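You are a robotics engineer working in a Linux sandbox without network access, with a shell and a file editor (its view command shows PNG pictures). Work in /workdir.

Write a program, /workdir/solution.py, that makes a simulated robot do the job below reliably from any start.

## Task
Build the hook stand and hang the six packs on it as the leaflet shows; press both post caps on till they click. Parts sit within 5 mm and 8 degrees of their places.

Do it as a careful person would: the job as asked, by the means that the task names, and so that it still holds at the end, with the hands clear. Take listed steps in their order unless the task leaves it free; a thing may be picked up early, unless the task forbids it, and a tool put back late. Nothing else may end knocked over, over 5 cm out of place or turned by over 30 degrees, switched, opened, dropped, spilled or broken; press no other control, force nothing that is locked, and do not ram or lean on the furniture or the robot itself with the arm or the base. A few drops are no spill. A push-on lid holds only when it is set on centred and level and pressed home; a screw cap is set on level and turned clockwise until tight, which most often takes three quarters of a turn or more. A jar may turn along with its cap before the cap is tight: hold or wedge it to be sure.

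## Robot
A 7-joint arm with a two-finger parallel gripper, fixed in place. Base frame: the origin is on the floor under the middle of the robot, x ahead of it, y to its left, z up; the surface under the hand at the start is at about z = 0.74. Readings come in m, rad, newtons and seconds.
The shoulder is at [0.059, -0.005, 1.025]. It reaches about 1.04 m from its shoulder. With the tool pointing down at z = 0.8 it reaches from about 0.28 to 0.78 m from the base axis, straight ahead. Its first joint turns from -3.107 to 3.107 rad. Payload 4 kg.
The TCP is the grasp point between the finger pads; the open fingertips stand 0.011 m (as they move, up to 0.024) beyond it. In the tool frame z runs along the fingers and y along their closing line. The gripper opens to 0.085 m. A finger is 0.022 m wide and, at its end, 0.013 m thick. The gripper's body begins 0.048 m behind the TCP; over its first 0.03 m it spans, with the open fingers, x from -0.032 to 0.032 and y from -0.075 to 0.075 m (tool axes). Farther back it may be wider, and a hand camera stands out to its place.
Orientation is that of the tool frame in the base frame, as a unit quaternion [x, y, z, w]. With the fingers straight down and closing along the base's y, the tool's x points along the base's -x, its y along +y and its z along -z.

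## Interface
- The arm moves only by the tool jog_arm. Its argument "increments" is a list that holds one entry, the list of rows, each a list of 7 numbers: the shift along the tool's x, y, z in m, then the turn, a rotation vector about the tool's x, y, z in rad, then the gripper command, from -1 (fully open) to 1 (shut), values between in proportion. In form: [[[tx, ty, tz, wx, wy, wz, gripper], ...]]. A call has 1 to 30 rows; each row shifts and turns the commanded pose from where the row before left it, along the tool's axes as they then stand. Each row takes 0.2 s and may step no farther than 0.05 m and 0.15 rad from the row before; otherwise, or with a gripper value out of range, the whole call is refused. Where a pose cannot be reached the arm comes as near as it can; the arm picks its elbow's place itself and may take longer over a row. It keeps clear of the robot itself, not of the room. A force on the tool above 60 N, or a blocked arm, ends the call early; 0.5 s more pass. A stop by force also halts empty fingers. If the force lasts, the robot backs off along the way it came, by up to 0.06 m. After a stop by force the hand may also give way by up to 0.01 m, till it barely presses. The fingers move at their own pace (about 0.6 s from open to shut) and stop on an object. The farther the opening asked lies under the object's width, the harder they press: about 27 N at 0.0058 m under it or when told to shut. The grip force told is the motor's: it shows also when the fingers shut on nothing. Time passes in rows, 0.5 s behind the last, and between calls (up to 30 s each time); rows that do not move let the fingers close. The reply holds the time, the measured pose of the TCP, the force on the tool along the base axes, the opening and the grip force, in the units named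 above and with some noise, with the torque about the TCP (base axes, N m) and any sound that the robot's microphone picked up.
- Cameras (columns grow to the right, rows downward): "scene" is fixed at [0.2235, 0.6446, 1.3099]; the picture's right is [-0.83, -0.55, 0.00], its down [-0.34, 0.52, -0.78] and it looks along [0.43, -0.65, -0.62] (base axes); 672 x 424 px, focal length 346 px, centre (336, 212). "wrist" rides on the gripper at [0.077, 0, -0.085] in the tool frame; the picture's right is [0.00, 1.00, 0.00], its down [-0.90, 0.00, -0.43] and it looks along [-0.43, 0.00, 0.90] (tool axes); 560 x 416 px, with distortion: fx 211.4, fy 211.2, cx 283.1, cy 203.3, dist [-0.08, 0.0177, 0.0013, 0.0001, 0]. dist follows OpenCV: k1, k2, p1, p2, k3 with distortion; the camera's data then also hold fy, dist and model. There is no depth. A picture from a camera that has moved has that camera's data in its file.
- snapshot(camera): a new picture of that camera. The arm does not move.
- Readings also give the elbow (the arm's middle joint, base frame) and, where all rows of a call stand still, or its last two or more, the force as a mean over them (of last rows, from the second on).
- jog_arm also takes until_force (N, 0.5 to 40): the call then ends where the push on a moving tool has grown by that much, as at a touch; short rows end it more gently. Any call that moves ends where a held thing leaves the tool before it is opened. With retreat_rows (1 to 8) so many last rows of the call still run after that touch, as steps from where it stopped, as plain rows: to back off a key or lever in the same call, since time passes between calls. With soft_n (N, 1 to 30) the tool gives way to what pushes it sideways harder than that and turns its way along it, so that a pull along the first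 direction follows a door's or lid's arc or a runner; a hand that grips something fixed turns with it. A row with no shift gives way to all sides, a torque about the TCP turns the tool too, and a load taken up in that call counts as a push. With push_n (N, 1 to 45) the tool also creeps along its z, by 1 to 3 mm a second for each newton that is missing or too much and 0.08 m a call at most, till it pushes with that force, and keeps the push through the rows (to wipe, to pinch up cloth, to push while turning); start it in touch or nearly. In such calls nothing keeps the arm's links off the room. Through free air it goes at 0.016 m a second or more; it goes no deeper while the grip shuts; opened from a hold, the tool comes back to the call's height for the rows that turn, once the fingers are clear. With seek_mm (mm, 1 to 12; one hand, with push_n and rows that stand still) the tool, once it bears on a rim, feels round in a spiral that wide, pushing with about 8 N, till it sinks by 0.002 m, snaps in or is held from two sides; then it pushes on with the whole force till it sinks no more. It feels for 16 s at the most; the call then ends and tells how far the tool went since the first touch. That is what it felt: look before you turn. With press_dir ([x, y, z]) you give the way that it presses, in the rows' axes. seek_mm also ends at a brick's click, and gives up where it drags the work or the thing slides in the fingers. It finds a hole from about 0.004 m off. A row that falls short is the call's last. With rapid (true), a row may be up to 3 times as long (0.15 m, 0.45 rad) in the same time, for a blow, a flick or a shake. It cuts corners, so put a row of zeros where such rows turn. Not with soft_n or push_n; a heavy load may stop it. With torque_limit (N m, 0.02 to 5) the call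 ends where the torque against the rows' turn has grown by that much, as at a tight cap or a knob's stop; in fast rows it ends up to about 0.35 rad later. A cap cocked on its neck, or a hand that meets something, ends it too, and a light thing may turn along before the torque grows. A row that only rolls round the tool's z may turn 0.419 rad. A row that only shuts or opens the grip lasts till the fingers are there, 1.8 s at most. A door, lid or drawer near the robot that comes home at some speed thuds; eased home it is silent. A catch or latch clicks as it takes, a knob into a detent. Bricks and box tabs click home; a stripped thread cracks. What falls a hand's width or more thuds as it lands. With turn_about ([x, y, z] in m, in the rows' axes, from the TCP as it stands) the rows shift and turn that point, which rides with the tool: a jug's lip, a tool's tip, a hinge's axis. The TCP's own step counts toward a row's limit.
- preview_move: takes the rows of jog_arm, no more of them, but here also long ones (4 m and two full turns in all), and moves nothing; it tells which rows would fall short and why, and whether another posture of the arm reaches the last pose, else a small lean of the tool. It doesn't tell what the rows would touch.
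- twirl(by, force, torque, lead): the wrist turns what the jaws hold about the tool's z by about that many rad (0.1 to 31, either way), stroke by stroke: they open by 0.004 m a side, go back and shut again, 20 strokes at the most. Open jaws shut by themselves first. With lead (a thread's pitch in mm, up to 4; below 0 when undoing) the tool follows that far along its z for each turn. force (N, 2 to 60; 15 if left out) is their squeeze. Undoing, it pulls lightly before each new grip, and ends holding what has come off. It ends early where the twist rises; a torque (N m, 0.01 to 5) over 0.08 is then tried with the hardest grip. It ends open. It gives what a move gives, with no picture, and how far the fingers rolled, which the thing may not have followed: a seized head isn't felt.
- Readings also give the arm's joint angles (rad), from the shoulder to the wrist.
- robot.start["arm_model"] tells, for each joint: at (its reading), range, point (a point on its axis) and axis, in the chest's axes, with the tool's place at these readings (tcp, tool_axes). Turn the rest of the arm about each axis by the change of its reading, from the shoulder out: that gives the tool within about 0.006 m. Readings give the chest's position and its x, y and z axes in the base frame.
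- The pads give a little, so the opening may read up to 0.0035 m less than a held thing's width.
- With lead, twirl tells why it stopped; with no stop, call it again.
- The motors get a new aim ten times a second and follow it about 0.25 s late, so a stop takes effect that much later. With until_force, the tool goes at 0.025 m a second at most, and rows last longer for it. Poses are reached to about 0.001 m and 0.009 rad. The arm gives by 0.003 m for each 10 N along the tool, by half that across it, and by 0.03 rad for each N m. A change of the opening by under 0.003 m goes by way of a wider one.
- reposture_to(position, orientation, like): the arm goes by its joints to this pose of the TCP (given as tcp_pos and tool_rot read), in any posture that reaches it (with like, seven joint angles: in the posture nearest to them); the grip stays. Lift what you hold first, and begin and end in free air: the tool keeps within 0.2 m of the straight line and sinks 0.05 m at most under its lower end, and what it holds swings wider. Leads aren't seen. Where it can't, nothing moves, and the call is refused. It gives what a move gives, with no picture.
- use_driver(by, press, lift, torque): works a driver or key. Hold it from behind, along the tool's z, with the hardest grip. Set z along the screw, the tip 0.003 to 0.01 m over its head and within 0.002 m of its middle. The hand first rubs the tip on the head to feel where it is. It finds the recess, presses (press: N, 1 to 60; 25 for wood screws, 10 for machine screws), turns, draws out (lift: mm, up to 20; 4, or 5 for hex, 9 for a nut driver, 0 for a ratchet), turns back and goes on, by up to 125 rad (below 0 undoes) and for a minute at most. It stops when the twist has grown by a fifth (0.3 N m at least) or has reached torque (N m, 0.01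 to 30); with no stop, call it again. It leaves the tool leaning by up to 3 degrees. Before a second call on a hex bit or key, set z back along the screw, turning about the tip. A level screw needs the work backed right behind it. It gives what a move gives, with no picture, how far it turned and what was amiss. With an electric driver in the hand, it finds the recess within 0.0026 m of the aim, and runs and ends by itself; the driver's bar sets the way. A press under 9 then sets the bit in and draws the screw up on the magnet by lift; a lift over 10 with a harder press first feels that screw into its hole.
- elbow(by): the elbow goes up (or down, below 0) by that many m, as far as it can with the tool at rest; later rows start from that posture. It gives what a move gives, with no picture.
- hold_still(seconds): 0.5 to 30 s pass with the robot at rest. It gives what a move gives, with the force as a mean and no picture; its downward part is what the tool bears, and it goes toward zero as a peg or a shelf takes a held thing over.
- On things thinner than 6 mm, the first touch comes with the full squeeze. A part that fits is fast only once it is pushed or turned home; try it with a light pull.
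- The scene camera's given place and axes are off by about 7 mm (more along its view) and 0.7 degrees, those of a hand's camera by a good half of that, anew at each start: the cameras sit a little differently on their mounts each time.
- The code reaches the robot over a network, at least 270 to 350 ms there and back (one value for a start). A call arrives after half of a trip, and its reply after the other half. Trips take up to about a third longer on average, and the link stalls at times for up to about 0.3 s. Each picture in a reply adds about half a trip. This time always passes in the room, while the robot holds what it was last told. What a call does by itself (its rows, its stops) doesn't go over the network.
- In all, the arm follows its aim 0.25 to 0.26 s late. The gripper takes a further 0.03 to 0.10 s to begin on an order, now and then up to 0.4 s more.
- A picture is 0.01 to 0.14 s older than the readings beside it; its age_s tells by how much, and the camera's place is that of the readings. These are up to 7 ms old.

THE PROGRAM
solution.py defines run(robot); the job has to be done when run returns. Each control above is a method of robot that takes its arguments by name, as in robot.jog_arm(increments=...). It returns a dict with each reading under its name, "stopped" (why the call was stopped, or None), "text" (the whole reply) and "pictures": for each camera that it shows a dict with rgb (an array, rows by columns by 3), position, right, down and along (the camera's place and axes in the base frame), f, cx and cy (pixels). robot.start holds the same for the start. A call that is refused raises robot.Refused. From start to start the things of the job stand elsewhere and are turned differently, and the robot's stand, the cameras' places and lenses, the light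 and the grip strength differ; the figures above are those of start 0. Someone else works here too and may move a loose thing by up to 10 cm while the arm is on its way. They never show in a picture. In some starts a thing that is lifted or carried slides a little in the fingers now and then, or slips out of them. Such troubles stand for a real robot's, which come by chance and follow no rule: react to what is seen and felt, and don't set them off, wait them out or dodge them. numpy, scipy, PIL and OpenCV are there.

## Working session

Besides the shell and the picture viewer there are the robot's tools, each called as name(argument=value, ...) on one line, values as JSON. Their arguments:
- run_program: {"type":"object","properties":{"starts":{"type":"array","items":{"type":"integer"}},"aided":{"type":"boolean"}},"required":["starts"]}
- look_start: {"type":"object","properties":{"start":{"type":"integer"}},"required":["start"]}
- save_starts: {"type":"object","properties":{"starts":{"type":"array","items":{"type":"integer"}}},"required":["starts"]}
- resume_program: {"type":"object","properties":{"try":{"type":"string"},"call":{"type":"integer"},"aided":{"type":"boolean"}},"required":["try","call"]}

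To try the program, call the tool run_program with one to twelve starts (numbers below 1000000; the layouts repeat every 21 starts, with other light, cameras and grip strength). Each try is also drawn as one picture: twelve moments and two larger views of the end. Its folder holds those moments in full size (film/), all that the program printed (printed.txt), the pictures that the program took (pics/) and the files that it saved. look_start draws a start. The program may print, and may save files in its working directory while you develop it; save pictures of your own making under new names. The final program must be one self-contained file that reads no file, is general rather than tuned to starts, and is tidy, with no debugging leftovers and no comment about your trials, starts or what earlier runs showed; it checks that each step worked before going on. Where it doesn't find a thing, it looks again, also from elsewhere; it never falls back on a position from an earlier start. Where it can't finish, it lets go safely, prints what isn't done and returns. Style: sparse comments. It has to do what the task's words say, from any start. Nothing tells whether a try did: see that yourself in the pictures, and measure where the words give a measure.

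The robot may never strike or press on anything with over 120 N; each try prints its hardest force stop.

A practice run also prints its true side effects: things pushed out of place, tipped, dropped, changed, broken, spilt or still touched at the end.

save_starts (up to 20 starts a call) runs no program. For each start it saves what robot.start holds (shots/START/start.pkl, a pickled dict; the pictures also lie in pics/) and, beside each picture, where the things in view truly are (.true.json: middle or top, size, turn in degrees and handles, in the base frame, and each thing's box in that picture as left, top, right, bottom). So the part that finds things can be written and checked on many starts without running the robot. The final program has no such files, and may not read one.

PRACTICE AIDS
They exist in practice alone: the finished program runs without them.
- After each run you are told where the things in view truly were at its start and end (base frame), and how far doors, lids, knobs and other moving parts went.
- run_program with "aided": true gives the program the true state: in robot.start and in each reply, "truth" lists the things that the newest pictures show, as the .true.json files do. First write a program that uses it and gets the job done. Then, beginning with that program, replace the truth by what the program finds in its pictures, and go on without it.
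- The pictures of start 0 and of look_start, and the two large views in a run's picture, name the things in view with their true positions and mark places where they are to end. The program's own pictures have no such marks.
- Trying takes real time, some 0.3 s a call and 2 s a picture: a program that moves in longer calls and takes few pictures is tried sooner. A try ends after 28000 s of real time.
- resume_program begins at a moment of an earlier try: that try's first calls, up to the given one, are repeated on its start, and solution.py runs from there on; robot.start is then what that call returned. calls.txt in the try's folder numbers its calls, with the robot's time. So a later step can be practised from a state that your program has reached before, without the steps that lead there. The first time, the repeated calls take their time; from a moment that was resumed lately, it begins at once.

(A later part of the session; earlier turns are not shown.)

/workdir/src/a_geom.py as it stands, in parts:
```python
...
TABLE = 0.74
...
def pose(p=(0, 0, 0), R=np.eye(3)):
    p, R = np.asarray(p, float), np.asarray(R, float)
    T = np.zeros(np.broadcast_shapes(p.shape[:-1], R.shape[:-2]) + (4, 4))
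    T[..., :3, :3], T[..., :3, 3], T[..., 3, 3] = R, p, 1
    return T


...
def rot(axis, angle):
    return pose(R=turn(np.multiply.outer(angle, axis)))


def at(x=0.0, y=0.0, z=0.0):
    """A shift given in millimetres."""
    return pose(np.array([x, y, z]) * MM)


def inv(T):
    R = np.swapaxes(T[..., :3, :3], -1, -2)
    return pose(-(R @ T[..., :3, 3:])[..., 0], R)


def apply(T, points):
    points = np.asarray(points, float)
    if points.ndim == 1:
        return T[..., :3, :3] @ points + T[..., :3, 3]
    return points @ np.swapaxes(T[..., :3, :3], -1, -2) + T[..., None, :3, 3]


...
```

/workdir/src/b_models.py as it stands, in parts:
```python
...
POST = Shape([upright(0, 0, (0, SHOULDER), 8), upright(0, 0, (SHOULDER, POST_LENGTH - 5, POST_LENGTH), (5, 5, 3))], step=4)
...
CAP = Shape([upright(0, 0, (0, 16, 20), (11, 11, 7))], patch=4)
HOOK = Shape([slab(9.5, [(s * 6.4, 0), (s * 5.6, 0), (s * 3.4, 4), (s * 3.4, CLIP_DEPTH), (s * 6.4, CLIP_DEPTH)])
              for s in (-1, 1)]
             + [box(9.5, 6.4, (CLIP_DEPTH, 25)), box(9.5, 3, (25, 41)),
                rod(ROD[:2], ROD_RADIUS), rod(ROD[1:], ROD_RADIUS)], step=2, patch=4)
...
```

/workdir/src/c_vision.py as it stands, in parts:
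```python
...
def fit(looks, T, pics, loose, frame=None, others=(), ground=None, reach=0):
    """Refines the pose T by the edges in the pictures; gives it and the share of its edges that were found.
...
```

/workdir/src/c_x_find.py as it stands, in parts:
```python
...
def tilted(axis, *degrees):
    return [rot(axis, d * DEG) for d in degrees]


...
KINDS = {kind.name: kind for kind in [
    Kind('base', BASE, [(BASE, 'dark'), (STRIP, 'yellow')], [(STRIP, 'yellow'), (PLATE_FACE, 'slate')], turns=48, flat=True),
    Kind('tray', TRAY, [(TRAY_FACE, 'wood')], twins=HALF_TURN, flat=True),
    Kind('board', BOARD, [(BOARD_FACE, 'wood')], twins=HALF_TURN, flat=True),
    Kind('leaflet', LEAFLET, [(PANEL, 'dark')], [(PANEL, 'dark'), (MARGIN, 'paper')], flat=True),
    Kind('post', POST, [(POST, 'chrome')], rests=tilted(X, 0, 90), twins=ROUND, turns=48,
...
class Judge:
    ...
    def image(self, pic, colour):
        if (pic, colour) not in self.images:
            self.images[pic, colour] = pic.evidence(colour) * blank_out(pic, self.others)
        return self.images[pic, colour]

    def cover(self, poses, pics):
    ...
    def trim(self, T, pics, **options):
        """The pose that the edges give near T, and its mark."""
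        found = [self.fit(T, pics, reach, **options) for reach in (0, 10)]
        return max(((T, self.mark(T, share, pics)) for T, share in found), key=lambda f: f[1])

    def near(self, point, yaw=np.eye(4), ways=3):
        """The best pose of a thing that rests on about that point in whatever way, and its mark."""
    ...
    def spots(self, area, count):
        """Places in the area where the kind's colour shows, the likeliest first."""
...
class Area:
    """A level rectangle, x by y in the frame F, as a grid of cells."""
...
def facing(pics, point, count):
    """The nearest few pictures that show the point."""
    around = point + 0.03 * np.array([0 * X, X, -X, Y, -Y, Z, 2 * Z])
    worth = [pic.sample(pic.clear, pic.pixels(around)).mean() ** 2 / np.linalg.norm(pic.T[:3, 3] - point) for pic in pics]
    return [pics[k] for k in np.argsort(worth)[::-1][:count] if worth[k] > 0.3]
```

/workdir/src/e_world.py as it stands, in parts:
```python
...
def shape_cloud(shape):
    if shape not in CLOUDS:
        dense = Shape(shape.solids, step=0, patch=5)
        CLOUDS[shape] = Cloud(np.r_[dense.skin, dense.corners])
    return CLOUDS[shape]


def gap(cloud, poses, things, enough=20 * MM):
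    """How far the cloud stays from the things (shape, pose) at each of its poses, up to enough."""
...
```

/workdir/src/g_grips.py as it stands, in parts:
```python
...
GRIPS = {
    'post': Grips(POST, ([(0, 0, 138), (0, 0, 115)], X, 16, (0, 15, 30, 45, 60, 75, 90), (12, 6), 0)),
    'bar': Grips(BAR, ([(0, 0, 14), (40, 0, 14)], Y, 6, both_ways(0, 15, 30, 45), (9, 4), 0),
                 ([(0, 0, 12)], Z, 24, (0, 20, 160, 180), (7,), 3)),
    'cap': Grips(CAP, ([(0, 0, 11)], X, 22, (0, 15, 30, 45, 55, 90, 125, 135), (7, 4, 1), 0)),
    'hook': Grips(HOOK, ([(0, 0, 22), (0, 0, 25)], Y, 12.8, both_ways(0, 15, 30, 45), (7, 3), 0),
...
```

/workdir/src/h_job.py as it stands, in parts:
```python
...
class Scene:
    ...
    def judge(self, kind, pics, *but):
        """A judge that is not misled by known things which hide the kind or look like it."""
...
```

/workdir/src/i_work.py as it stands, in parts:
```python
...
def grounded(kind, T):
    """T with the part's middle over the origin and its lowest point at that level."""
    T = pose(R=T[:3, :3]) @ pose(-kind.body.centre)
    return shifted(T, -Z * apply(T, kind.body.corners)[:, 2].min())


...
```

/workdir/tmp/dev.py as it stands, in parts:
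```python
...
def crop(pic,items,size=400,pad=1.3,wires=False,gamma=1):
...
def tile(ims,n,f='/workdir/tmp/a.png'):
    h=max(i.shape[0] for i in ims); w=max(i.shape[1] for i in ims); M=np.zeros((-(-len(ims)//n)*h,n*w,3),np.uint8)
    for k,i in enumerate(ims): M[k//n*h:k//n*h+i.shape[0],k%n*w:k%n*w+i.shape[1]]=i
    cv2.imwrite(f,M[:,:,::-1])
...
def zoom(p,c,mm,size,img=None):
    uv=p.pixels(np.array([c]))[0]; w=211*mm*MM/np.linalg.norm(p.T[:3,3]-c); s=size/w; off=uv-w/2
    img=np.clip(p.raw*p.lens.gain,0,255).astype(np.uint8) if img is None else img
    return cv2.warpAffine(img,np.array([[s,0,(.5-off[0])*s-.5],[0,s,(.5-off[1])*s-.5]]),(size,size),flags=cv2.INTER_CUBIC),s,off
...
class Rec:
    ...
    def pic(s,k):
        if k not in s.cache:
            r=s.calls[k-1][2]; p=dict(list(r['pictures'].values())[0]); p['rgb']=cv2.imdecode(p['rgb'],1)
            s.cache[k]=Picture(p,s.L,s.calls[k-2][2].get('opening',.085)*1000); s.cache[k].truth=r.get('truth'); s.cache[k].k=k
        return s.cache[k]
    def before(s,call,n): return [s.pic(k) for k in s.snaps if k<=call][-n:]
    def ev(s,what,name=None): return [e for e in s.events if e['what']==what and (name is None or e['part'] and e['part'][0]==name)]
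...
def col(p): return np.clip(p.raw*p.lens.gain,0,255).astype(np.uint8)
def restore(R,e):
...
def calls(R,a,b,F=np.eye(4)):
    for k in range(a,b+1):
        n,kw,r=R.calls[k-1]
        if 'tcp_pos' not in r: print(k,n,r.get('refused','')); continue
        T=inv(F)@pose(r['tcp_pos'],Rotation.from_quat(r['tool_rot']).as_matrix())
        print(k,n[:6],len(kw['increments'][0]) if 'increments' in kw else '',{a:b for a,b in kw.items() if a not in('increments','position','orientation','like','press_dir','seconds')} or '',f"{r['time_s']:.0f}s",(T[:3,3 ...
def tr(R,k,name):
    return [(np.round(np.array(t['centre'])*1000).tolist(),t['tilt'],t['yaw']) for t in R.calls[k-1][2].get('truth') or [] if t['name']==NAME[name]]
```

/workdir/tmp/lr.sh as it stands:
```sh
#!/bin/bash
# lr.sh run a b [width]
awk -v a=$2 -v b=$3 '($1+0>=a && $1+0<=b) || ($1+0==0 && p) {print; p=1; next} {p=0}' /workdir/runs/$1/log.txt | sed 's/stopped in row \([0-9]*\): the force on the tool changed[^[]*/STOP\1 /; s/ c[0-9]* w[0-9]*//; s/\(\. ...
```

```bash
cd /workdir && export OMP_NUM_THREADS=1 OPENBLAS_NUM_THREADS=1 && cat > tmp/t55.py <<'E'
exec(open('tmp/dev.py').read())
ims=[]
for run,call,c in (('015_start124',311,(0.664,0.645,0.75)),('015_start118',410,(0.254,0.301,0.735)),('015_start108',500,(0.339,0.751,0.759))):
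    R=Rec(run); c=np.array(c)
    P=R.before(call,2) if run[-3:]!='108' else facing([R.pic(k) for k in R.snaps if 382<k<700],c,2)
    print([p.k for p in P], (apply(inv(R.events[-1]['tray']),c)*1000).round())
    ims+=[zoom(p,c,260,400)[0] for p in P]
    if run[-3:]=='108':
        e=[e for e in R.ev('inspect') if e['call']==527][0]; c=apply(e['part'][1],HOOK.centre); print(c,(apply(inv(e['tray']),c)*1000).round())
        ims+=[crop(p,[(HOOK,e['part'][1])],400,2.2) for p in R.before(527,2)]
tile(ims,4)
E
python3 tmp/t55.py
```

```text
[307, 311] [179. 118.  10.]
[407, 410] [-181. -176.   -5.]
[387, 439] [239. -61.  19.]
[-0.056  0.769  0.776] [  4. 256.  37.]
```

View /workdir/tmp/a.png

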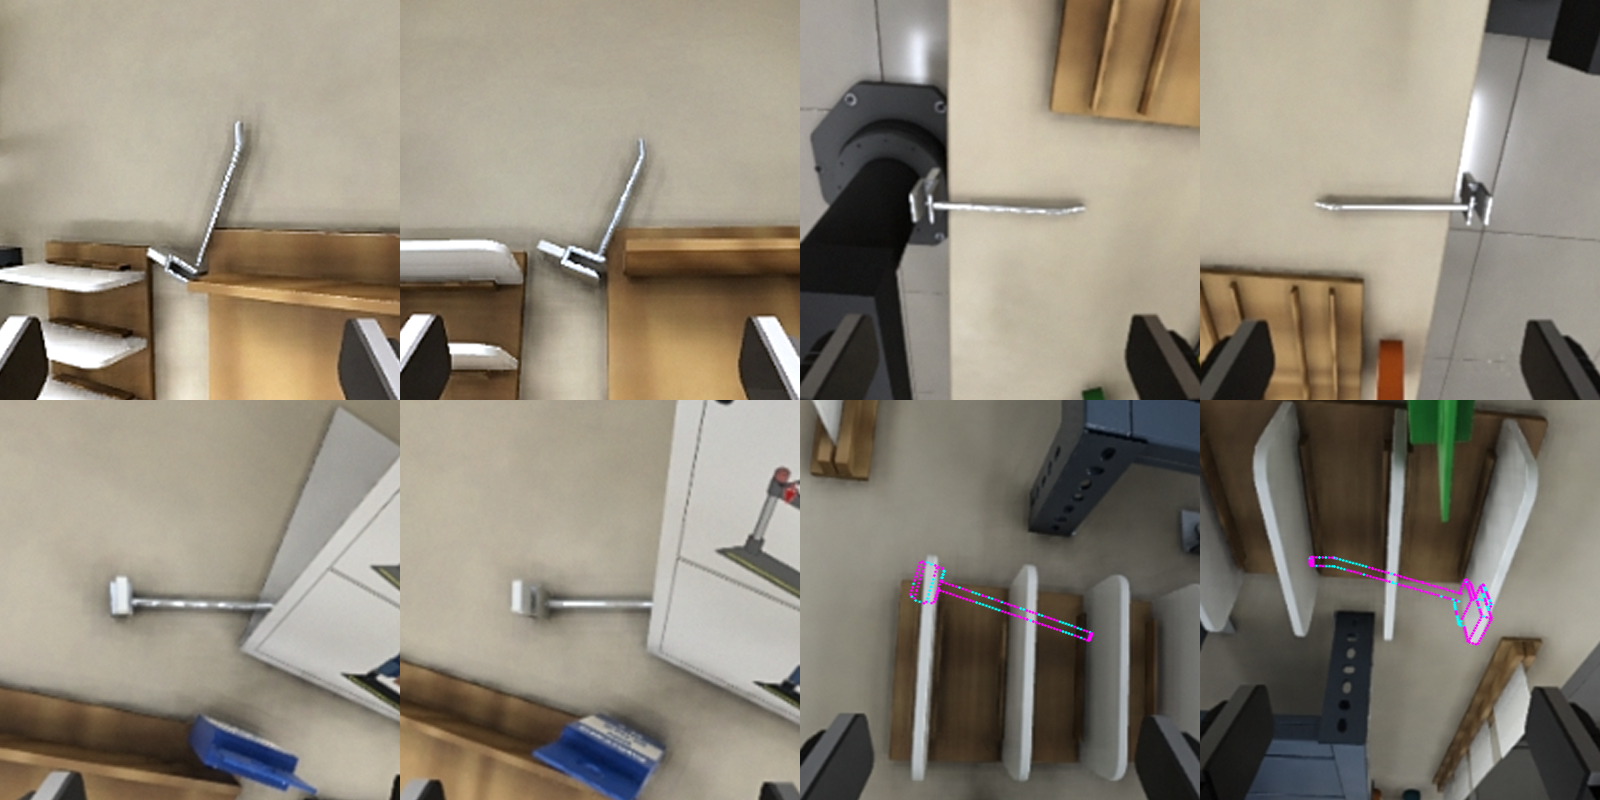

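```bash
cd /workdir && export OMP_NUM_THREADS=1 OPENBLAS_NUM_THREADS=1 && sed -n 1,192p src/b_models.py | sed -n '1,192p' | cut -c1-200 | sed -n '8,192p'
```

```text
        self.corners = np.asarray(corners, float).reshape(-1, 3) * MM
        hull = ConvexHull(self.corners)
        eq = hull.equations
        same = (eq[:, :3] @ eq[:, :3].T > 1 - 1e-7).argmax(1)
        self.planes = eq[np.unique(same)]
        self.triangles, self.normals = self.corners[hull.simplices], eq[:, :3]
        self.edges = [(*self.corners[np.delete(hull.simplices[i], k)], eq[i, :3], eq[j, :3])
                      for i, row in enumerate(hull.neighbors) for k, j in enumerate(row) if same[i] < same[j]]
        self.outline = np.concatenate([np.linspace(a, b, 2 + int(np.linalg.norm(b - a) / 0.04)) for a, b, _, _ in self.edges])


def box(x, y, z):
    span = [v if isinstance(v, tuple) else (-v, v) for v in (x, y, z)]
    return Solid(list(itertools.product(*span)))


def rod(points, radii, sides=20):
    """A round piece with the given radii at the given points of its axis."""
    points = np.array(points, float)
    angle = np.arange(sides) * 2 * np.pi / sides
    ring = np.c_[np.cos(angle), np.sin(angle)] @ axes_from(points[-1] - points[0], X)[:, :2].T * 1.005
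    return Solid(points[:, None] + ring * np.reshape(radii, (-1, 1, 1)))


def upright(x, y, heights, radii):
    return rod([(x, y, z) for z in heights], radii)


def slab(half, outline, x=0):
    return Solid([(x + s * half, y, z) for s in (-1, 1) for y, z in outline])


class Shape:
    """A set of solids with points along their edges and over their faces.

    Marks are printed edges: (point, point, face normal, way out of the part's colour).
    """

    def __init__(self, solids, marks=(), step=2.5, patch=6.0, paint=None):
        self.solids = solids
        self.planes = np.concatenate([s.planes for s in solids])
        self.first = np.cumsum([0] + [len(s.planes) for s in solids[:-1]])
        self.corners = np.concatenate([s.corners for s in solids])
        self.centre = (self.corners.min(0) + self.corners.max(0)) / 2
        self.radius = np.linalg.norm(self.corners - self.centre, axis=1).max()
        if step:
            self._sample_edges(marks, step * MM)
        if patch:
            self._sample_faces(patch * MM, paint)

    def depth(self, points):
        return np.maximum.reduceat(points @ self.planes[:, :3].T + self.planes[:, 3], self.first, axis=1)

    def _sample_edges(self, marks, step):
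        rows = []
        lines = [(k, *e) for k, s in enumerate(self.solids) for e in s.edges]
        for k, a, b, n, m in lines + [(-1, np.array(a) * MM, np.array(b) * MM, n, m) for a, b, n, m in marks]:
            count = max(1, round(np.linalg.norm(b - a) / step))
            rows += [np.r_[a + (b - a) * (i + 0.5) / count, unit(b - a), n, m, k] for i in range(count)]
        rows = np.array(rows)
        depth = self.depth(rows[:, :3])
        depth[np.arange(len(rows)), rows[:, 12].astype(int)] = 1
        rows = rows[(depth.min(1) > 0.1 * MM) | (rows[:, 12] < 0)]
        self.edge, self.along, self.side_a, self.side_b = np.split(rows[:, :12], 4, axis=1)
        self.mark = rows[:, 12] < 0
        self.sharp = (self.side_a * self.side_b).sum(1) < 0.8

    def _sample_faces(self, patch, paint):
        rows = []
        for k, s in enumerate(self.solids):
            area = np.linalg.norm(np.cross(*np.swapaxes(s.triangles[:, 1:] - s.triangles[:, :1], 0, 1)), axis=1) / 2
            count = max(4, round(area.sum() / patch ** 2))
            i = np.arange(count) + 0.5
            face = np.searchsorted(np.cumsum(area), i / count * area.sum())
            u, v = np.sqrt(i * 0.7548777 % 1)[:, None], (i * 0.5698403 % 1)[:, None]
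            a, b, c = np.swapaxes(s.triangles[face], 0, 1)
            p = a * (1 - u) + u * (b * (1 - v) + c * v)
            depth = self.depth(p)
            depth[:, k] = 1
            rows.append(np.c_[p, s.normals[face] * area.sum() / count][depth.min(1) > 0.1 * MM])
        self.skin, self.skin_area = np.split(np.concatenate(rows), 2, axis=1)
        self.tint = paint(self.skin / MM, unit(self.skin_area)) if paint else np.ones(len(self.skin))

    def blocks(self, eye, points, grow=0.0, short=1.5 * MM):
        """Which of the sight lines from eye to the points pass through the shape."""
        ray = points - eye
        rate = ray @ self.planes[:, :3].T
        rate[np.abs(rate) < 1e-12] = 1e-12
        t = -(self.planes[:, :3] @ eye + self.planes[:, 3] - grow) / rate
        enter = np.maximum.reduceat(np.where(rate < 0, t, 0), self.first, axis=1)
        leave = np.minimum.reduceat(np.where(rate > 0, t, np.inf), self.first, axis=1)
        return ((enter < leave) & (enter < 1 - short / np.linalg.norm(ray, axis=1)[:, None])).any(1)


def ring_marks(centre, radius, normal, sides=16):
    R = axes_from(normal, X)
    angle = np.arange(2 * sides + 1) * np.pi / sides
    way = np.c_[np.cos(angle), np.sin(angle)] @ R[:, :2].T
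    points = np.array(centre) + way * radius / np.cos(np.pi / sides)
    return [(points[i], points[i + 2], normal, -way[i + 1]) for i in range(0, 2 * sides, 2)]


POST_X, POST_Y, PLATE, SOCKET_TOP = 128, 40, 6, 46
POST_Z, BAR_Z, CAP_Z, CLIP_Z, PACK_Z = 8, 157, 191, 159, 79
POST_LENGTH, SHOULDER = 194, 150
NOTCH_FLOOR, CLIP_DEPTH = 24, 22
HOLE_Z, HOLE_RADIUS, ROD_RADIUS = 83, 7, 2.5
ROD = np.array([[0, -6.4, 8], [0, -88.4, 8], [0, -100.5, 15]])

BASE = Shape([box(150, 75, (0, PLATE))] + [upright(s * POST_X, POST_Y, (PLATE, SOCKET_TOP), 15) for s in (-1, 1)],
             step=5, patch=0)
STRIP = Shape([box(135, (-69, -47), (PLATE - 0.1, PLATE))], step=5, patch=8)
POST = Shape([upright(0, 0, (0, SHOULDER), 8), upright(0, 0, (SHOULDER, POST_LENGTH - 5, POST_LENGTH), (5, 5, 3))], step=4)
BAR = Shape([box(117, 3, (0, NOTCH_FLOOR))] + [upright(s * POST_X, 0, (0, 30), 11.5) for s in (-1, 1)]
            + [Solid([(x, y, z) for y in (-3, 3) for x, z in
                      ((a, NOTCH_FLOOR), (b, NOTCH_FLOOR), (a + 2, 29), (b - 2, 29))])
               for a, b in ((-119, -91), (-69, -51), (-29, -11), (11, 29), (51, 69), (91, 119))], step=4)
CAP = Shape([upright(0, 0, (0, 16, 20), (11, 11, 7))], patch=4)
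HOOK = Shape([slab(9.5, [(s * 6.4, 0), (s * 5.6, 0), (s * 3.4, 4), (s * 3.4, CLIP_DEPTH), (s * 6.4, CLIP_DEPTH)])
              for s in (-1, 1)]
             + [box(9.5, 6.4, (CLIP_DEPTH, 25)), box(9.5, 3, (25, 41)),
                rod(ROD[:2], ROD_RADIUS), rod(ROD[1:], ROD_RADIUS)], step=2, patch=4)
PACK = Shape([box(25, 10, (0, 66)), box(25, 1, (66, 98))],
             [m for s in (-1, 1) for m in ring_marks((0, s, HOLE_Z), HOLE_RADIUS, s * Y)
              + [((-24, s * 10, z), (24, s * 10, z), s * Y, way) for z, way in ((18, Z), (46, -Z))]],
             paint=lambda p, n: 1.0 - (np.abs(n[:, 1]) > 0.9) * ((p[:, 2] < 66) | (np.hypot(p[:, 0], p[:, 2] - HOLE_Z) < HOLE_RADIUS)))
PRINT = Shape([box(25, 10, (0, 66))], step=0, patch=9, paint=lambda p, n: 0.8 * (np.abs(n[:, 1]) > 0.9))
SIGN = Shape([box(95, 2, (47, 97))] + [box((x - w, x + w), d, z) for x in (-40, 40)
                                       for w, d, z in ((10, 6.4, (0, 25)), (6, 3, (25, 47)))], step=0)
SIGN_FACE = Shape([box(95, 2, (47, 97))], [((-94, 2 * s, z), (94, 2 * s, z), s * Y, way) for s in (-1, 1) for z, way in ((83, Z), (97, -Z))],
                  step=4, patch=8, paint=lambda p, n: 1.0 - (np.abs(n[:, 1]) > 0.9) * (p[:, 2] > 83))
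BAR_IN_PLACE = Shape([Solid(s.corners / MM + (0, POST_Y, BAR_Z)) for s in BAR.solids], step=4, patch=0)
CAPS_IN_PLACE = Shape([Solid(CAP.corners / MM + (x, POST_Y, CAP_Z)) for x in (-POST_X, POST_X)], patch=0)
PLATE_FACE = Shape([box(150, (-45, 75), (0, PLATE))], step=0, patch=14)


def bulk(*solids):
    return Shape(solids, step=0, patch=0)


TRAY_FACE = Shape([box(160, 115, (0, 8))], step=8, patch=25)
TRAY = bulk(box(160, 115, (0, 8)), box((127, 133), 106, (8, 48)), *[box((x - 2, x + 2), 110, (8, 12)) for x in (-41, -68, -111, -139)])
RACK = bulk(box((-95, 145), (165, 275), (0, 12)), *[box((x - 4, x + 4), (163, 277), (8, 64)) for x in range(-75, 126, 50)])
SHELVES = bulk(box((-75, 160), (310, 800), (0, 450)), box((-175, -75), (335, 800), (0, 300)), box((230, 450), (345, 800), (0, 300)))
NEXT_BENCH = bulk(box((-220, 700), (-1500, -830), (0, 70)))
BOARD_FACE = Shape([box(160, 100, (0, 8))], step=8, patch=25)
HOLDERS = [at(x, -62, 8) for x in (40, 120)]
BOARD = bulk(box(160, 100, (0, 8)), box(62, (2, 8), (8, 34)), *[upright(x, 70, (8, 34), 5) for x in (-128, 128)],
             *[upright(x, -62, (8, 34), 13) for x in (40, 120)])


def on_sheet(y, up, **options):
    return Shape([Solid([(0.45 * s + d, v, 0.893 * s) for v in y for s in up for d in (0, 0.5)])], **options)


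PANEL = on_sheet((-168, -32), (13, 83), step=5, patch=10)
MARGIN = on_sheet((-25, 40), (5, 90), step=0, patch=14)
LEAFLET = bulk(Solid([(x, y, z) for y in (-213, 213) for x, z in ((-4, 0), (128, 270), (195, 0))]))
GROUND = bulk(box(3000, 3000, (-100, 0)))


def finger_tip(opening):
    """How far the fingertips stand beyond the TCP, in mm, at an opening in mm."""
    return np.sqrt(57.5 ** 2 - (opening / 2 - 5.7) ** 2) - 33


def link(half, a, b, r):
    angle = np.arange(8) * np.pi / 4
    return slab(half, [(y + r * np.cos(t), z + r * np.sin(t)) for y, z in (a, b) for t in angle])


MOUNT = pose(np.array([77, 0, -84.6]) * MM, axes_from([-0.4303, 0, 0.9027], Y))


def hand_solids(opening):
    a, tip = opening / 2, finger_tip(opening)
    finger = [slab(11, [(a, tip), (a + 8, tip), (a + 13, tip - 5), (a + 13, tip - 38), (a, tip - 38)]),
              slab(14, [(a + 2, tip - 36), (a + 14, tip - 30), (a + 32, tip - 49), (a + 28, tip - 57), (a + 2, tip - 50)]),
              link(19.5, (13.2, -77.5), (a + 7.5, tip - 45), 7.5),
              link(14, (62, -89.5), (68, -39), 6.5), link(11, (30.6, -83.5), (62, -89.5), 7)]
    camera = Solid(apply(MOUNT, box(18, 22, (-28, -1)).corners) / MM)
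    return (finger + [Solid(s.corners * [1, -1, 1] / MM) for s in finger]
            + [box(30, 38, (-100, -56)), rod([(0, 0, -85), (0, 0, -150)], (38, 44), 12), camera,
               box((35, 80), 22, (-135, -108)), box((40, 82), 46, (-190, -135)), box((-58, -35), 20, (-135, -95))])
```

```bash
cd /workdir && export OMP_NUM_THREADS=1 OPENBLAS_NUM_THREADS=1 && cat > tmp/t56.py <<'E'
exec(open('tmp/dev.py').read())
R=Rec('015_start108')
e=[e for e in R.events if e['call']<=409][-1]; j=restore(R,e)
part=[p for p in j.parts if p.lost][0]; print(apply(inv(j.tray),part.last)*1000, [k for k in R.snaps if 382<k<410])
c=np.array((0.339,0.751,0.759))
for n in (2,4):
    P=[R.pic(k) for k in R.snaps if 382<k<410][:n]
    place=np.r_[part.last[:2],TABLE]; A=Area(pose(place), (-0.22, 0.22), (-0.22, 0.22))
    J=j.judge(KINDS['hook'],P)
    for pt in J.spots(A,6):
        T,m=J.near(pt); print(n,(apply(inv(j.tray),pt)*1000).round(),round(m,2),(apply(inv(j.tray)@T,HOOK.centre)*1000).round(),round(T[2,2],2),gap(shape_cloud(HOOK),T[None],j.fixed[2:])*1000)
    T,m=J.near(np.r_[c[:2],TABLE]); print('true',m,(apply(T,HOOK.centre)-c)*1000,gap(shape_cloud(HOOK),T[None],j.fixed[2:])*1000)
tile([col(p) for p in P[:3]]+[np.dstack([(np.clip(J.image(p,'chrome'),-1,1)*127+128).astype(np.uint8)]*3) for p in P[:3]],3)
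E
python3 tmp/t56.py
```

```text
[ 210.452 -100.84   229.059] [387, 391, 395, 401, 405, 409]
2 [237. -59.   0.] 0.61 [238. -61.  21.] 1.0 [-13.812]
2 [ -35. -114.    0.] 0.0 [ -72. -144.   21.] 1.0 [-3.968]
2 [ 201. -362.   -0.] 0.19 [ 209. -354.   30.] -0.12 [-36.022]
2 [ 198. -357.   -0.] 0.25 [ 205. -345.   24.] 0.01 [-37.31]
2 [ 191. -355.   -0.] 0.18 [ 189. -348.   21.] 0.08 [-25.808]
2 [ 212. -303.   -0.] 0.15 [ 228. -317.   30.] 1.0 [-25.065]
true 0.6381099794922382 [-0.393  0.062  0.117] [-12.501]
4 [239. -57.   0.] 0.5 [239. -60.  19.] 1.0 [-12.185]
4 [ 201. -362.   -0.] 0.12 [ 205. -352.   23.] 0.12 [-31.194]
4 [ 191. -355.   -0.] 0.15 [ 193. -363.   27.] 0.98 [-25.494]
4 [ 198. -357.   -0.] 0.16 [ 205. -352.   24.] 0.04 [-49.076]
4 [ 212. -303.   -0.] 0.1 [ 220. -308.   26.] 0.97 [-20.328]
4 [ 231. -327.   -0.] 0.04 [ 224. -318.   28.] 0.99 [-20.735]
true 0.5075953362172538 [-0.902 -0.123  0.098] [-13.235]
```

View /workdir/tmp/a.png

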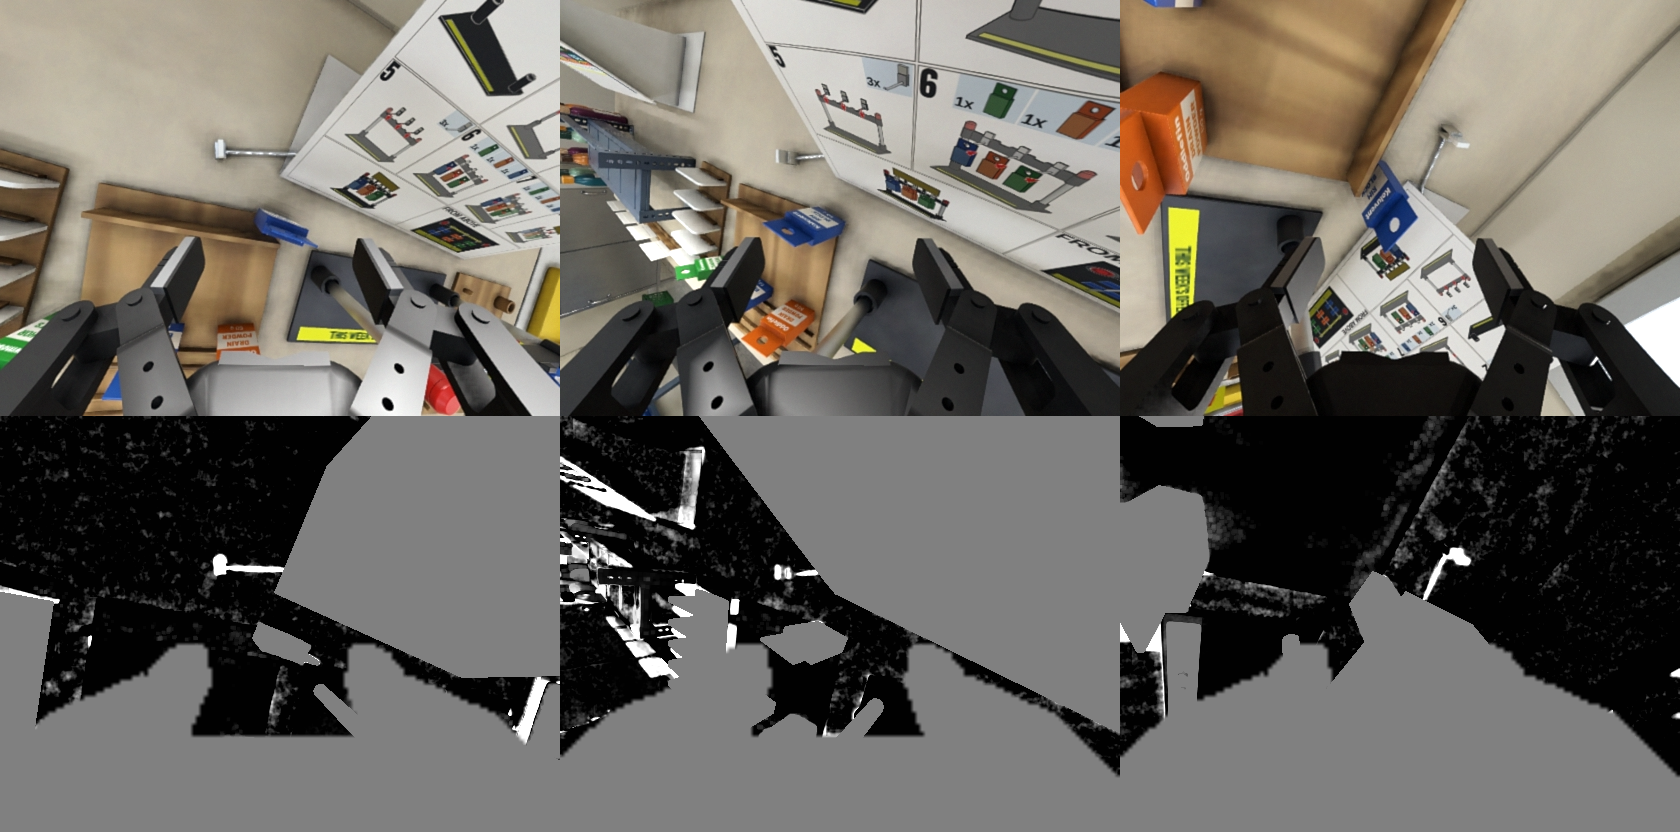

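```bash
cd /workdir && export OMP_NUM_THREADS=1 OPENBLAS_NUM_THREADS=1 && tmp/lr.sh 015_start113 116 146 130 | grep -v neigh; tmp/lr.sh 015_start111 250 266 130;  tmp/lr.sh 015_start111 305 320 130; tmp/lr.sh 015_start117 268 286 150;  tmp/lr.sh 015_start120 343 372 150; cat > tmp/t57.py <<'E'
exec(open('tmp/dev.py').read())
ims=[]
for run,call,name in (('015_start113',145,'post'),('015_start111',262,'cap'),('015_start117',284,'hook')):
    R=Rec(run); e=[e for e in R.ev('pick',name) if e['call']<=call][-1]; T=e['part'][1]; sh=KINDS[name].body
    P=R.before(e['call'],3); ims+=[crop(p,[(sh,T,'red' if name=='cap' else None)],320,2 if name=='cap' else 1.4) for p in P]
    ims.append(zoom(P[-1],apply(T,sh.centre),sh.radius*3000,320)[0])
    e=[x for x in R.ev('in hand') if x['call']>e['call']][0]; ims.append(crop(R.pic(e['call']),[(sh,e['part'][1])],320,2))
tile(ims,5)
E
python3 tmp/t57.py
```

```text
116 264s !! reposture_to thud None 
116 264s TROUBLE the part left the fingers None 
124 277s candidate post 0.20 [0.4 -0.1 0.7] 
132 295s inspect post 0.17 0.32  <err 37.0,53.1,1.5 t88/90>
132 295s review 
132 295s --- a post 
139 318s inspect post 0.22 0.40  <err 13.2,18.3,0.5 t91/90>
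139 318s plan post 5.55 43 False 46 0.20 
145 333s pick post 43 0.46 [2.3 12.9] [0.4 -1.2 -0.9 -11.5 -1.2 20.4]  <err 13.9,18.9,0.5 t91/90>
250 566s sight cap 0.74 1.36 0.73 [0.5 -0.3 -1.1 7.7 10.3 0.0]  <err -1.1,0.0,-0.9 t1/0>
250 566s --- a post cap 
257 588s inspect cap 0.45 0.44  <err 0.5,0.8,1.9 t85/0>
257 588s neighbour sign 0.69 2.41  <err -2.0,0.7,-0.4 t2/0>
257 588s plan cap 3.00 29 False 36 0.20 
262 600s pick cap 29 0.42 [0.7 15.2] [-1.4 -0.4 -0.2 5.5 38.0 6.2]  <err -0.6,1.1,1.8 t86/0>
265 606s grip None 22 21.70 29.00 [-0.5 1.1 -0.2] [0.1 0.5 -0.8 -2.2 -3.1 -4.4] 
305 734s review 
305 734s --- a post cap 
313 758s inspect cap 0.42 0.43  <err -1.3,0.1,0.9 t90/0>
313 758s plan cap 4.71 35 False 36 0.21 
317 768s pick cap 35 0.54 [0.4 15.9] [-0.0 0.0 -0.3 -3.0 -18.1 -3.0]  <err -1.5,0.5,0.9 t90/0>
273 606s lean 0.63 [-0.8 39.0 172.0] 
273 606s sight hook 0.69 0.48 0.19 [-0.6 -0.0 -0.2 0.3 1.0 3.2]  <err 1.1,0.4,-0.4 t3/3>
273 606s --- a hook 
280 629s inspect hook 0.61 0.61  <err 0.3,0.8,-0.3 t4/4>
280 629s neighbour blue 0.55 0.44  <err -0.0,0.5,0.1 t0/0>
280 629s neighbour green 0.73 0.30  <err 1.1,0.9,-0.1 t1/0>
280 629s plan hook 1.33 11 False 65 0.57 
284 635s pick hook 11 0.66 [0.6 7.2] [0.3 -0.0 0.0 -0.7 -3.4 -4.6]  <err 0.3,0.8,-0.3 t4/4>
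349 782s inspect hook 0.51 0.50  <err 1.3,0.5,-0.3 t4/4>
349 782s plan hook 5.95 25 True 47 0.53 
353 797s pick hook 25 0.62 [0.6 8.4] [0.2 -0.2 0.2 3.5 -11.0 -0.4]  <err 1.5,0.2,-0.3 t4/4>
357 806s grip None 12.80 12.60 19.60 [-0.3 -0.6 -0.3] [0.1 -0.3 0.1 2.9 5.8 -1.3] 
358 808s TROUBLE the part cannot be put there as it is held None 
364 826s in hand 0.73 0.73 [-0.2 0.0 -0.0 -0.1 -4.5 1.2]  <err 1.3,0.5,0.2 t4/4>
366 832s set down STOP8 [-0.1 0.0 -0.2 -4.0 -4.7 -1.8] 
369 837s review 
```

View /workdir/tmp/a.png

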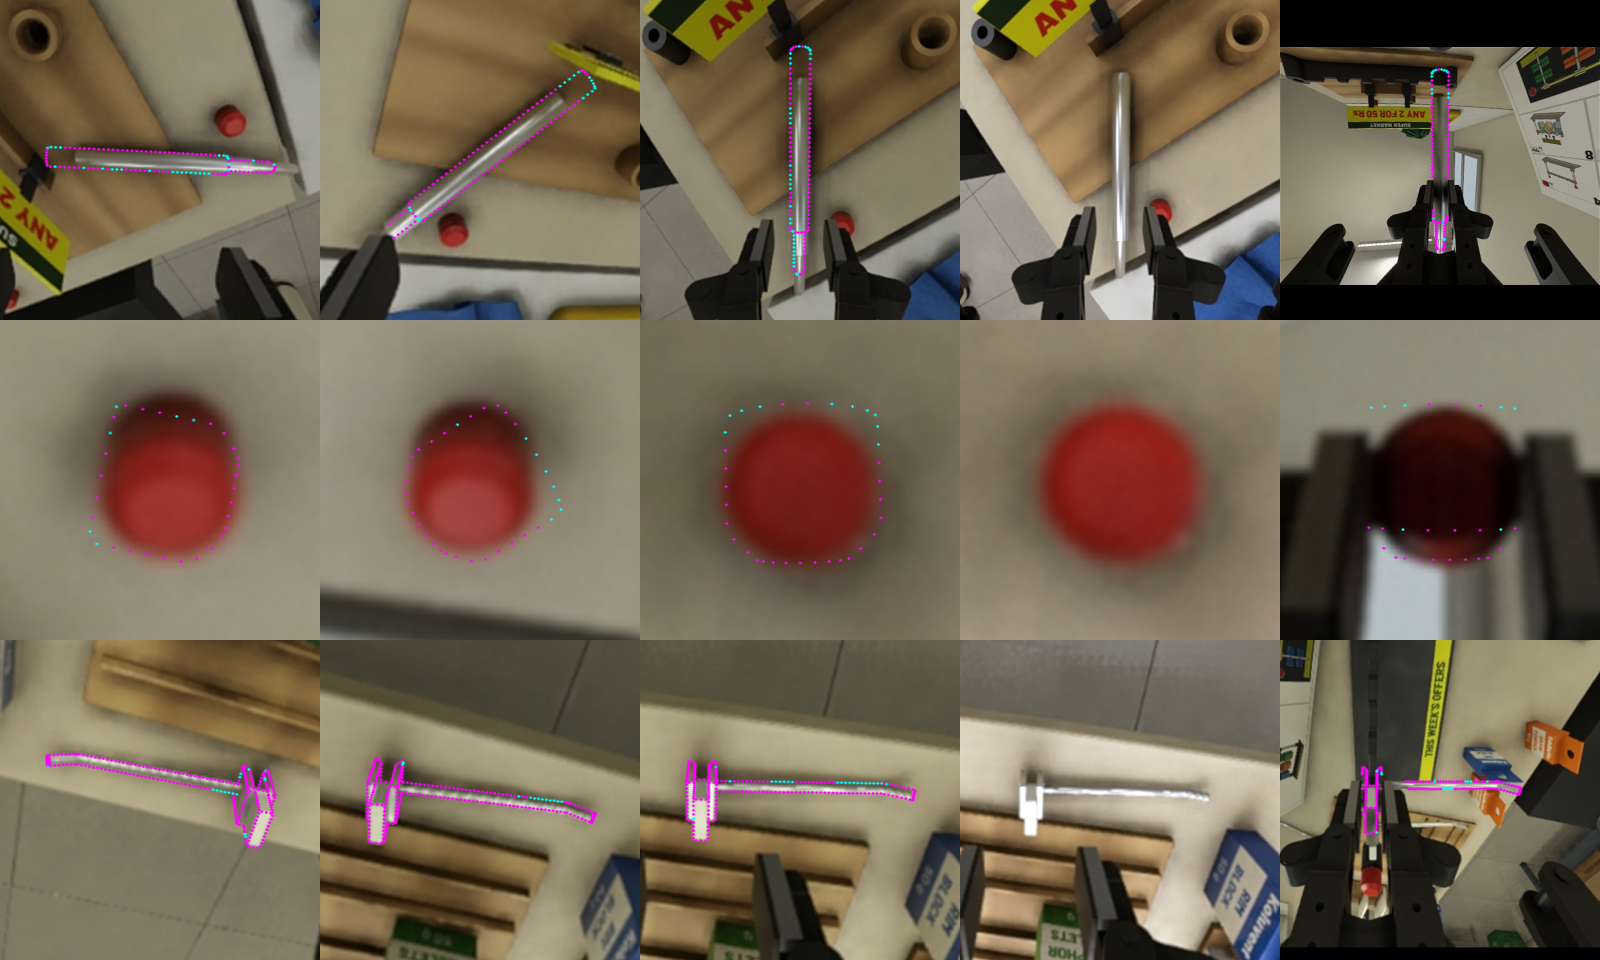

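```bash
cd /workdir && export OMP_NUM_THREADS=1 OPENBLAS_NUM_THREADS=1 && tmp/lr.sh 015_start118 268 290 150; cat > tmp/t58.py <<'E'
exec(open('tmp/dev.py').read())
R=Rec('015_start111')
for e in R.ev('inspect','cap'):
    j=restore(R,e); part=j.parts[e['part'][2]]; P=R.before(e['call'],2); J=j.judge(part.kind,P,part); T=e['part'][1]; c=apply(T,CAP.centre)
    out=[]
    for rest in tilted(X,0,180):
        A=pose(np.r_[c[:2],TABLE])@grounded(part.kind,rest); A,m=J.trim(A,P); out+=[round(m,2),round(J.cover(A[None],P)[0],2),round(A[2,2],2),'|']
    print(e['call'],round(T[2,2],2),round(J.trim(T,P)[1],2),round(J.cover(T[None],P)[0],2),'||',*out,[t[1] for t in tr(R,e['call'],'cap')])
R=Rec('015_start113')
for e in R.ev('inspect','post'):
    if e['part'][1][2,2]>0.9: continue
    j=restore(R,e); part=j.parts[e['part'][2]]; P=R.before(e['call'],2); J=j.judge(part.kind,P,part); T=e['part'][1]; c=apply(T,POST.centre)
    t=min(tr(R,e['call'],'post'),key=lambda t:np.linalg.norm(t[0]-c*1000)); print(e['call'],'true slide',((t[0]-c*1000)@T[:3,2]).round())
    for flip in (np.eye(4),pose(POST.centre)@rot(X,np.pi)@pose(-POST.centre)):
        t0=time.time(); r=[]
        for s in range(-60,61,6):
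            A,sh=J.fit(T@at(z=s)@flip,P); r.append(f"{(apply(A,POST.centre)-c)@T[:3,2]*1000:.0f}:{sh*100:.0f}/{J.cover(A[None],P)[0]*100:.0f}")
        print('  ',*r,round(time.time()-t0,1))
E
python3 tmp/t58.py
```

```text
272 598s inspect hook 0.64 0.64  <err 1.2,-0.1,-0.6 t4/4>
272 598s neighbour blue 0.72 0.49  <err 0.7,-0.0,0.2 t12/13>
272 598s neighbour green 0.60 0.75  <err 0.8,-0.8,-0.4 t0/0>
272 598s plan hook 7.80 150 False 65 0.52 
277 610s pick hook 150 0.58 [0.7 20.9] [0.1 0.0 -0.0 -0.7 -2.0 -2.7]  <err 1.2,-0.1,-0.6 t4/4>
281 618s grip None 19.00 19.50 28.00 [0.1 0.9 0.0] [0.1 -0.5 -0.1 -1.8 -5.3 5.4] 
286 632s in hand 0.21 0.21 [0.3 0.0 0.2 -0.4 6.9 0.0]  <err -4.2,-23.5,0.3 t0/2>
286 632s stand 0.92 0.81 [0.2 -0.6 0.0 -0.0 0.0 0.9] 
288 637s in 0 True [0.2 0.1 -22.7 2.9 14.4 1.3] [-0.7 0.6 1.3] False 
289 655s seek None 19.61 [0.4 1.1 8.6] False 
67 0.08 0.44 0.73 || 0.43 0.6 1.0 | 0.29 0.53 -1.0 | [0, 0]
75 1.0 0.07 -0.06 || 0.0 -0.06 1.0 | 0.03 -0.15 -1.0 | [0, 0]
107 1.0 0.47 0.63 || 0.47 0.62 1.0 | 0.27 0.51 -1.0 | [0, 0]
224 1.0 0.47 0.63 || 0.47 0.63 1.0 | 0.27 0.53 -1.0 | [0, 0]
257 0.09 0.45 0.68 || 0.43 0.6 1.0 | 0.26 0.51 -1.0 | [0, 0]
313 -0.0 0.43 0.68 || 0.44 0.61 1.0 | 0.27 0.51 -1.0 | [0, 0]
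387 0.08 0.45 0.71 || 0.44 0.6 1.0 | 0.27 0.5 -1.0 | [0, 0]
444 1.0 0.44 0.62 || 0.42 0.59 1.0 | 0.25 0.51 -1.0 | [0, 0]
132 true slide -65.0
   -59:46/73 -53:41/82 -48:41/72 -41:41/77 -37:42/75 -31:44/66 -24:45/66 -19:54/57 -13:44/50 -6:44/37 1:47/40 5:48/35 13:43/32 18:41/29 23:44/34 30:40/25 36:38/19 43:39/6 48:36/-1 55:34/-6 61:34/-12 0.4
   -59:47/64 -53:46/66 -47:49/59 -41:50/45 -37:51/47 -31:51/50 -24:49/51 -19:48/50 -12:47/40 -6:49/44 -0:46/45 5:44/35 12:44/18 18:45/12 23:44/9 30:44/2 35:43/-4 41:43/-1 48:38/-7 54:34/-19 60:34/-23 0.3
139 true slide 23.0
   -61:40/21 -55:41/20 -48:40/25 -41:42/28 -35:40/34 -30:42/32 -24:46/39 -19:47/39 -12:46/43 -6:46/56 0:46/63 5:48/62 11:50/62 19:52/68 22:59/68 31:46/65 35:46/60 42:46/57 48:43/56 54:39/54 61:37/52 0.4
   -60:40/20 -55:42/26 -48:41/30 -43:41/27 -36:41/32 -30:45/38 -22:51/47 -18:44/57 -12:43/49 -5:44/53 0:38/50 6:38/52 12:37/53 18:39/59 22:49/61 31:43/57 38:42/48 43:40/43 48:39/38 53:37/33 59:36/36 0.3
210 true slide 19.0
   -60:40/44 -54:41/39 -47:43/36 -41:44/40 -37:43/37 -30:46/41 -23:48/42 -17:50/48 -11:52/48 -7:52/55 -0:52/60 6:55/62 12:58/59 18:67/61 25:58/58 29:55/56 35:50/48 41:49/37 47:44/37 54:42/34 58:39/28 0.3
   -61:49/34 -53:49/34 -48:50/33 -43:50/33 -36:50/38 -28:53/46 -26:57/52 -18:50/43 -12:48/49 -6:45/44 -0:45/48 6:44/43 11:45/45 18:43/40 24:41/34 30:37/29 36:38/32 42:35/33 48:34/23 53:33/7 59:32/1 0.2
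217 true slide 21.0
   -60:42/44 -54:40/40 -48:43/38 -41:43/36 -36:44/38 -30:45/33 -23:46/41 -18:48/46 -13:51/47 -7:51/52 -1:52/57 5:54/61 11:54/59 19:62/64 21:63/60 29:56/57 36:50/50 42:48/42 47:45/40 54:41/26 60:40/29 0.4
   -60:47/33 -54:47/34 -48:50/31 -42:47/32 -36:49/38 -30:50/43 -24:55/51 -18:49/46 -12:47/48 -6:45/45 -0:46/43 5:44/46 12:44/46 17:46/41 24:40/40 30:38/28 35:37/29 43:34/34 48:35/18 54:33/13 60:31/6 0.3
```

```bash
cd /workdir && export OMP_NUM_THREADS=1 OPENBLAS_NUM_THREADS=1 && cat > tmp/t59.py <<'E'
exec(open('tmp/dev.py').read())
R=Rec('015_start118')
e=[e for e in R.ev('pick','hook') if e['call']==277][0]
print(GRIPS['hook'].T[150].round(3)); calls(R,278,296,e['stand'])
ims=[crop(R.pic(277),[(HOOK,e['part'][1])],400,1.6)]
for c in (286,294):
    e=[x for x in R.ev('in hand') if x['call']==c][0]; ims.append(crop(R.pic(c),[(HOOK,e['part'][1])],400,3))
tile(ims,3)
E
python3 tmp/t59.py | cut -c1-170; grep -h " grip None 19\| grip False 19" runs/01[245]*/log.txt | cut -c1-60
```

```text
[[-0.     1.     0.     0.   ]
 [ 1.     0.     0.     0.   ]
 [ 0.     0.    -1.     0.056]
 [ 0.     0.     0.     1.   ]]
278 jog_ar 1  613s [-347.3   47.5  109.1] z [-0.02  0.07 -1.  ] x [-0.08  0.99  0.07] F [0.6, -1.0, 0.7] op 26.9  
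279 jog_ar 5 {'until_force': 5} 616s [-347.3   50.3   63.1] z [-0.02  0.07 -1.  ] x [-0.08  0.99  0.07] F [-0.5, -0.6, -0.8] op 26.9  
280 jog_ar 2  617s [-348.4   50.8   64.2] z [-0.02  0.06 -1.  ] x [-0.07  1.    0.06] F [-0.1, 0.1, 0.3] op 26.9  
281 jog_ar 1  618s [-348.3   50.8   64.1] z [-0.02  0.06 -1.  ] x [-0.07  1.    0.06] F [0.1, 0.9, 0.0] op 19.5  
282 jog_ar 5 {'until_force': 15} 621s [-349.5   50.3  109.8] z [-0.02  0.06 -1.  ] x [-0.07  1.    0.06] F [-0.5, 0.9, -0.8] op 19.5  
283 repost   626s [-148.1 -114.6  386.3] z [-0.22  0.24 -0.94] x [0.03 0.97 0.24] F [0.1, 0.8, 0.0] op 19.5  
284 repost   630s [ -1.6  38.4 255.2] z [-0. -0. -1.] x [ 0.  1. -0.] F [0.0, 0.2, -0.1] op 19.5  
285 hold_s   632s [ -1.4  38.4 255.4] z [-0. -0. -1.] x [ 0.  1. -0.] F [-0.5, 0.2, -0.2] op 19.5  
286 snapshot 
287 jog_ar 1 {'until_force': 5} 635s [ -1.4  38.4 255.4] z [-0. -0. -1.] x [ 0.  1. -0.] F [-0.2, 0.9, -0.6] op 19.5  
288 jog_ar 14 {'until_force': 10} 637s [ -1.   39.2 238.3] z [-0.    0.01 -1.  ] x [0.   1.   0.01] F [-0.7, 0.6, 1.3] op 19.5 stopped in row 8: the force on the tool  
289 jog_ar 3 {'push_n': 14, 'seek_mm': 5} 655s [  4.2  35.  235.2] z [-0.01 -0.   -1.  ] x [ 0.  1. -0.] F [0.4, 1.1, 8.6] op 5.9  
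290 hold_s   656s [  4.2  34.7 235.2] z [-0.01 -0.   -1.  ] x [ 0.  1. -0.] F [0.2, 1.2, 8.6] op 5.9  
291 jog_ar 3 {'until_force': 15} 658s [  0.3  36.9 253.4] z [ 0.   -0.01 -1.  ] x [ 0.    1.   -0.01] F [0.4, 0.5, -0.6] op 5.9  
292 repost   660s [ -1.1  38.7 255.1] z [-0.   -0.01 -1.  ] x [ 0.    1.   -0.01] F [0.4, 0.0, 0.2] op 5.9  
293 hold_s   661s [ -1.2  38.7 255.7] z [-0.   -0.01 -1.  ] x [ 0.    1.   -0.01] F [0.6, 1.0, -0.9] op 5.9  
294 snapshot 
295 jog_ar 1 {'until_force': 5} 664s [ -1.2  38.7 255.7] z [-0.   -0.01 -1.  ] x [ 0.    1.   -0.01] F [-0.5, 0.4, -0.3] op 5.9  
296 jog_ar 14 {'until_force': 10} 666s [ -1.2  38.8 235.1] z [-0. -0. -1.] x [ 0.  1. -0.] F [-0.6, 0.4, 2.0] op 5.9 stopped in row 9: the force on the tool  
315 761s c117 w19 grip None 19.00 19.30 34.80 [0.100 0.600 0
308 740s c114 w19 grip None 19.00 19.00 27.20 [0.100 -0.800 
346 822s c123 w21 grip None 19.00 19.50 27.10 [0.900 0.100 1
259 582s c98 w14 grip None 19.00 19.20 41.80 [0.300 0.500 0.
455 1038s c147 w25 grip None 19.00 19.30 22.30 [-0.100 1.300
568 1441s c94 w23 grip None 19.00 19.30 28.60 [-0.200 0.800 
309 707s c61 w12 grip None 19.00 20.40 21.20 [1.100 0.500 1.
281 618s c61 w11 grip None 19.00 19.50 28.00 [0.100 0.900 0.
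347 790s c64 w13 grip None 19.00 19.40 34.70 [-0.700 0.300 0
```

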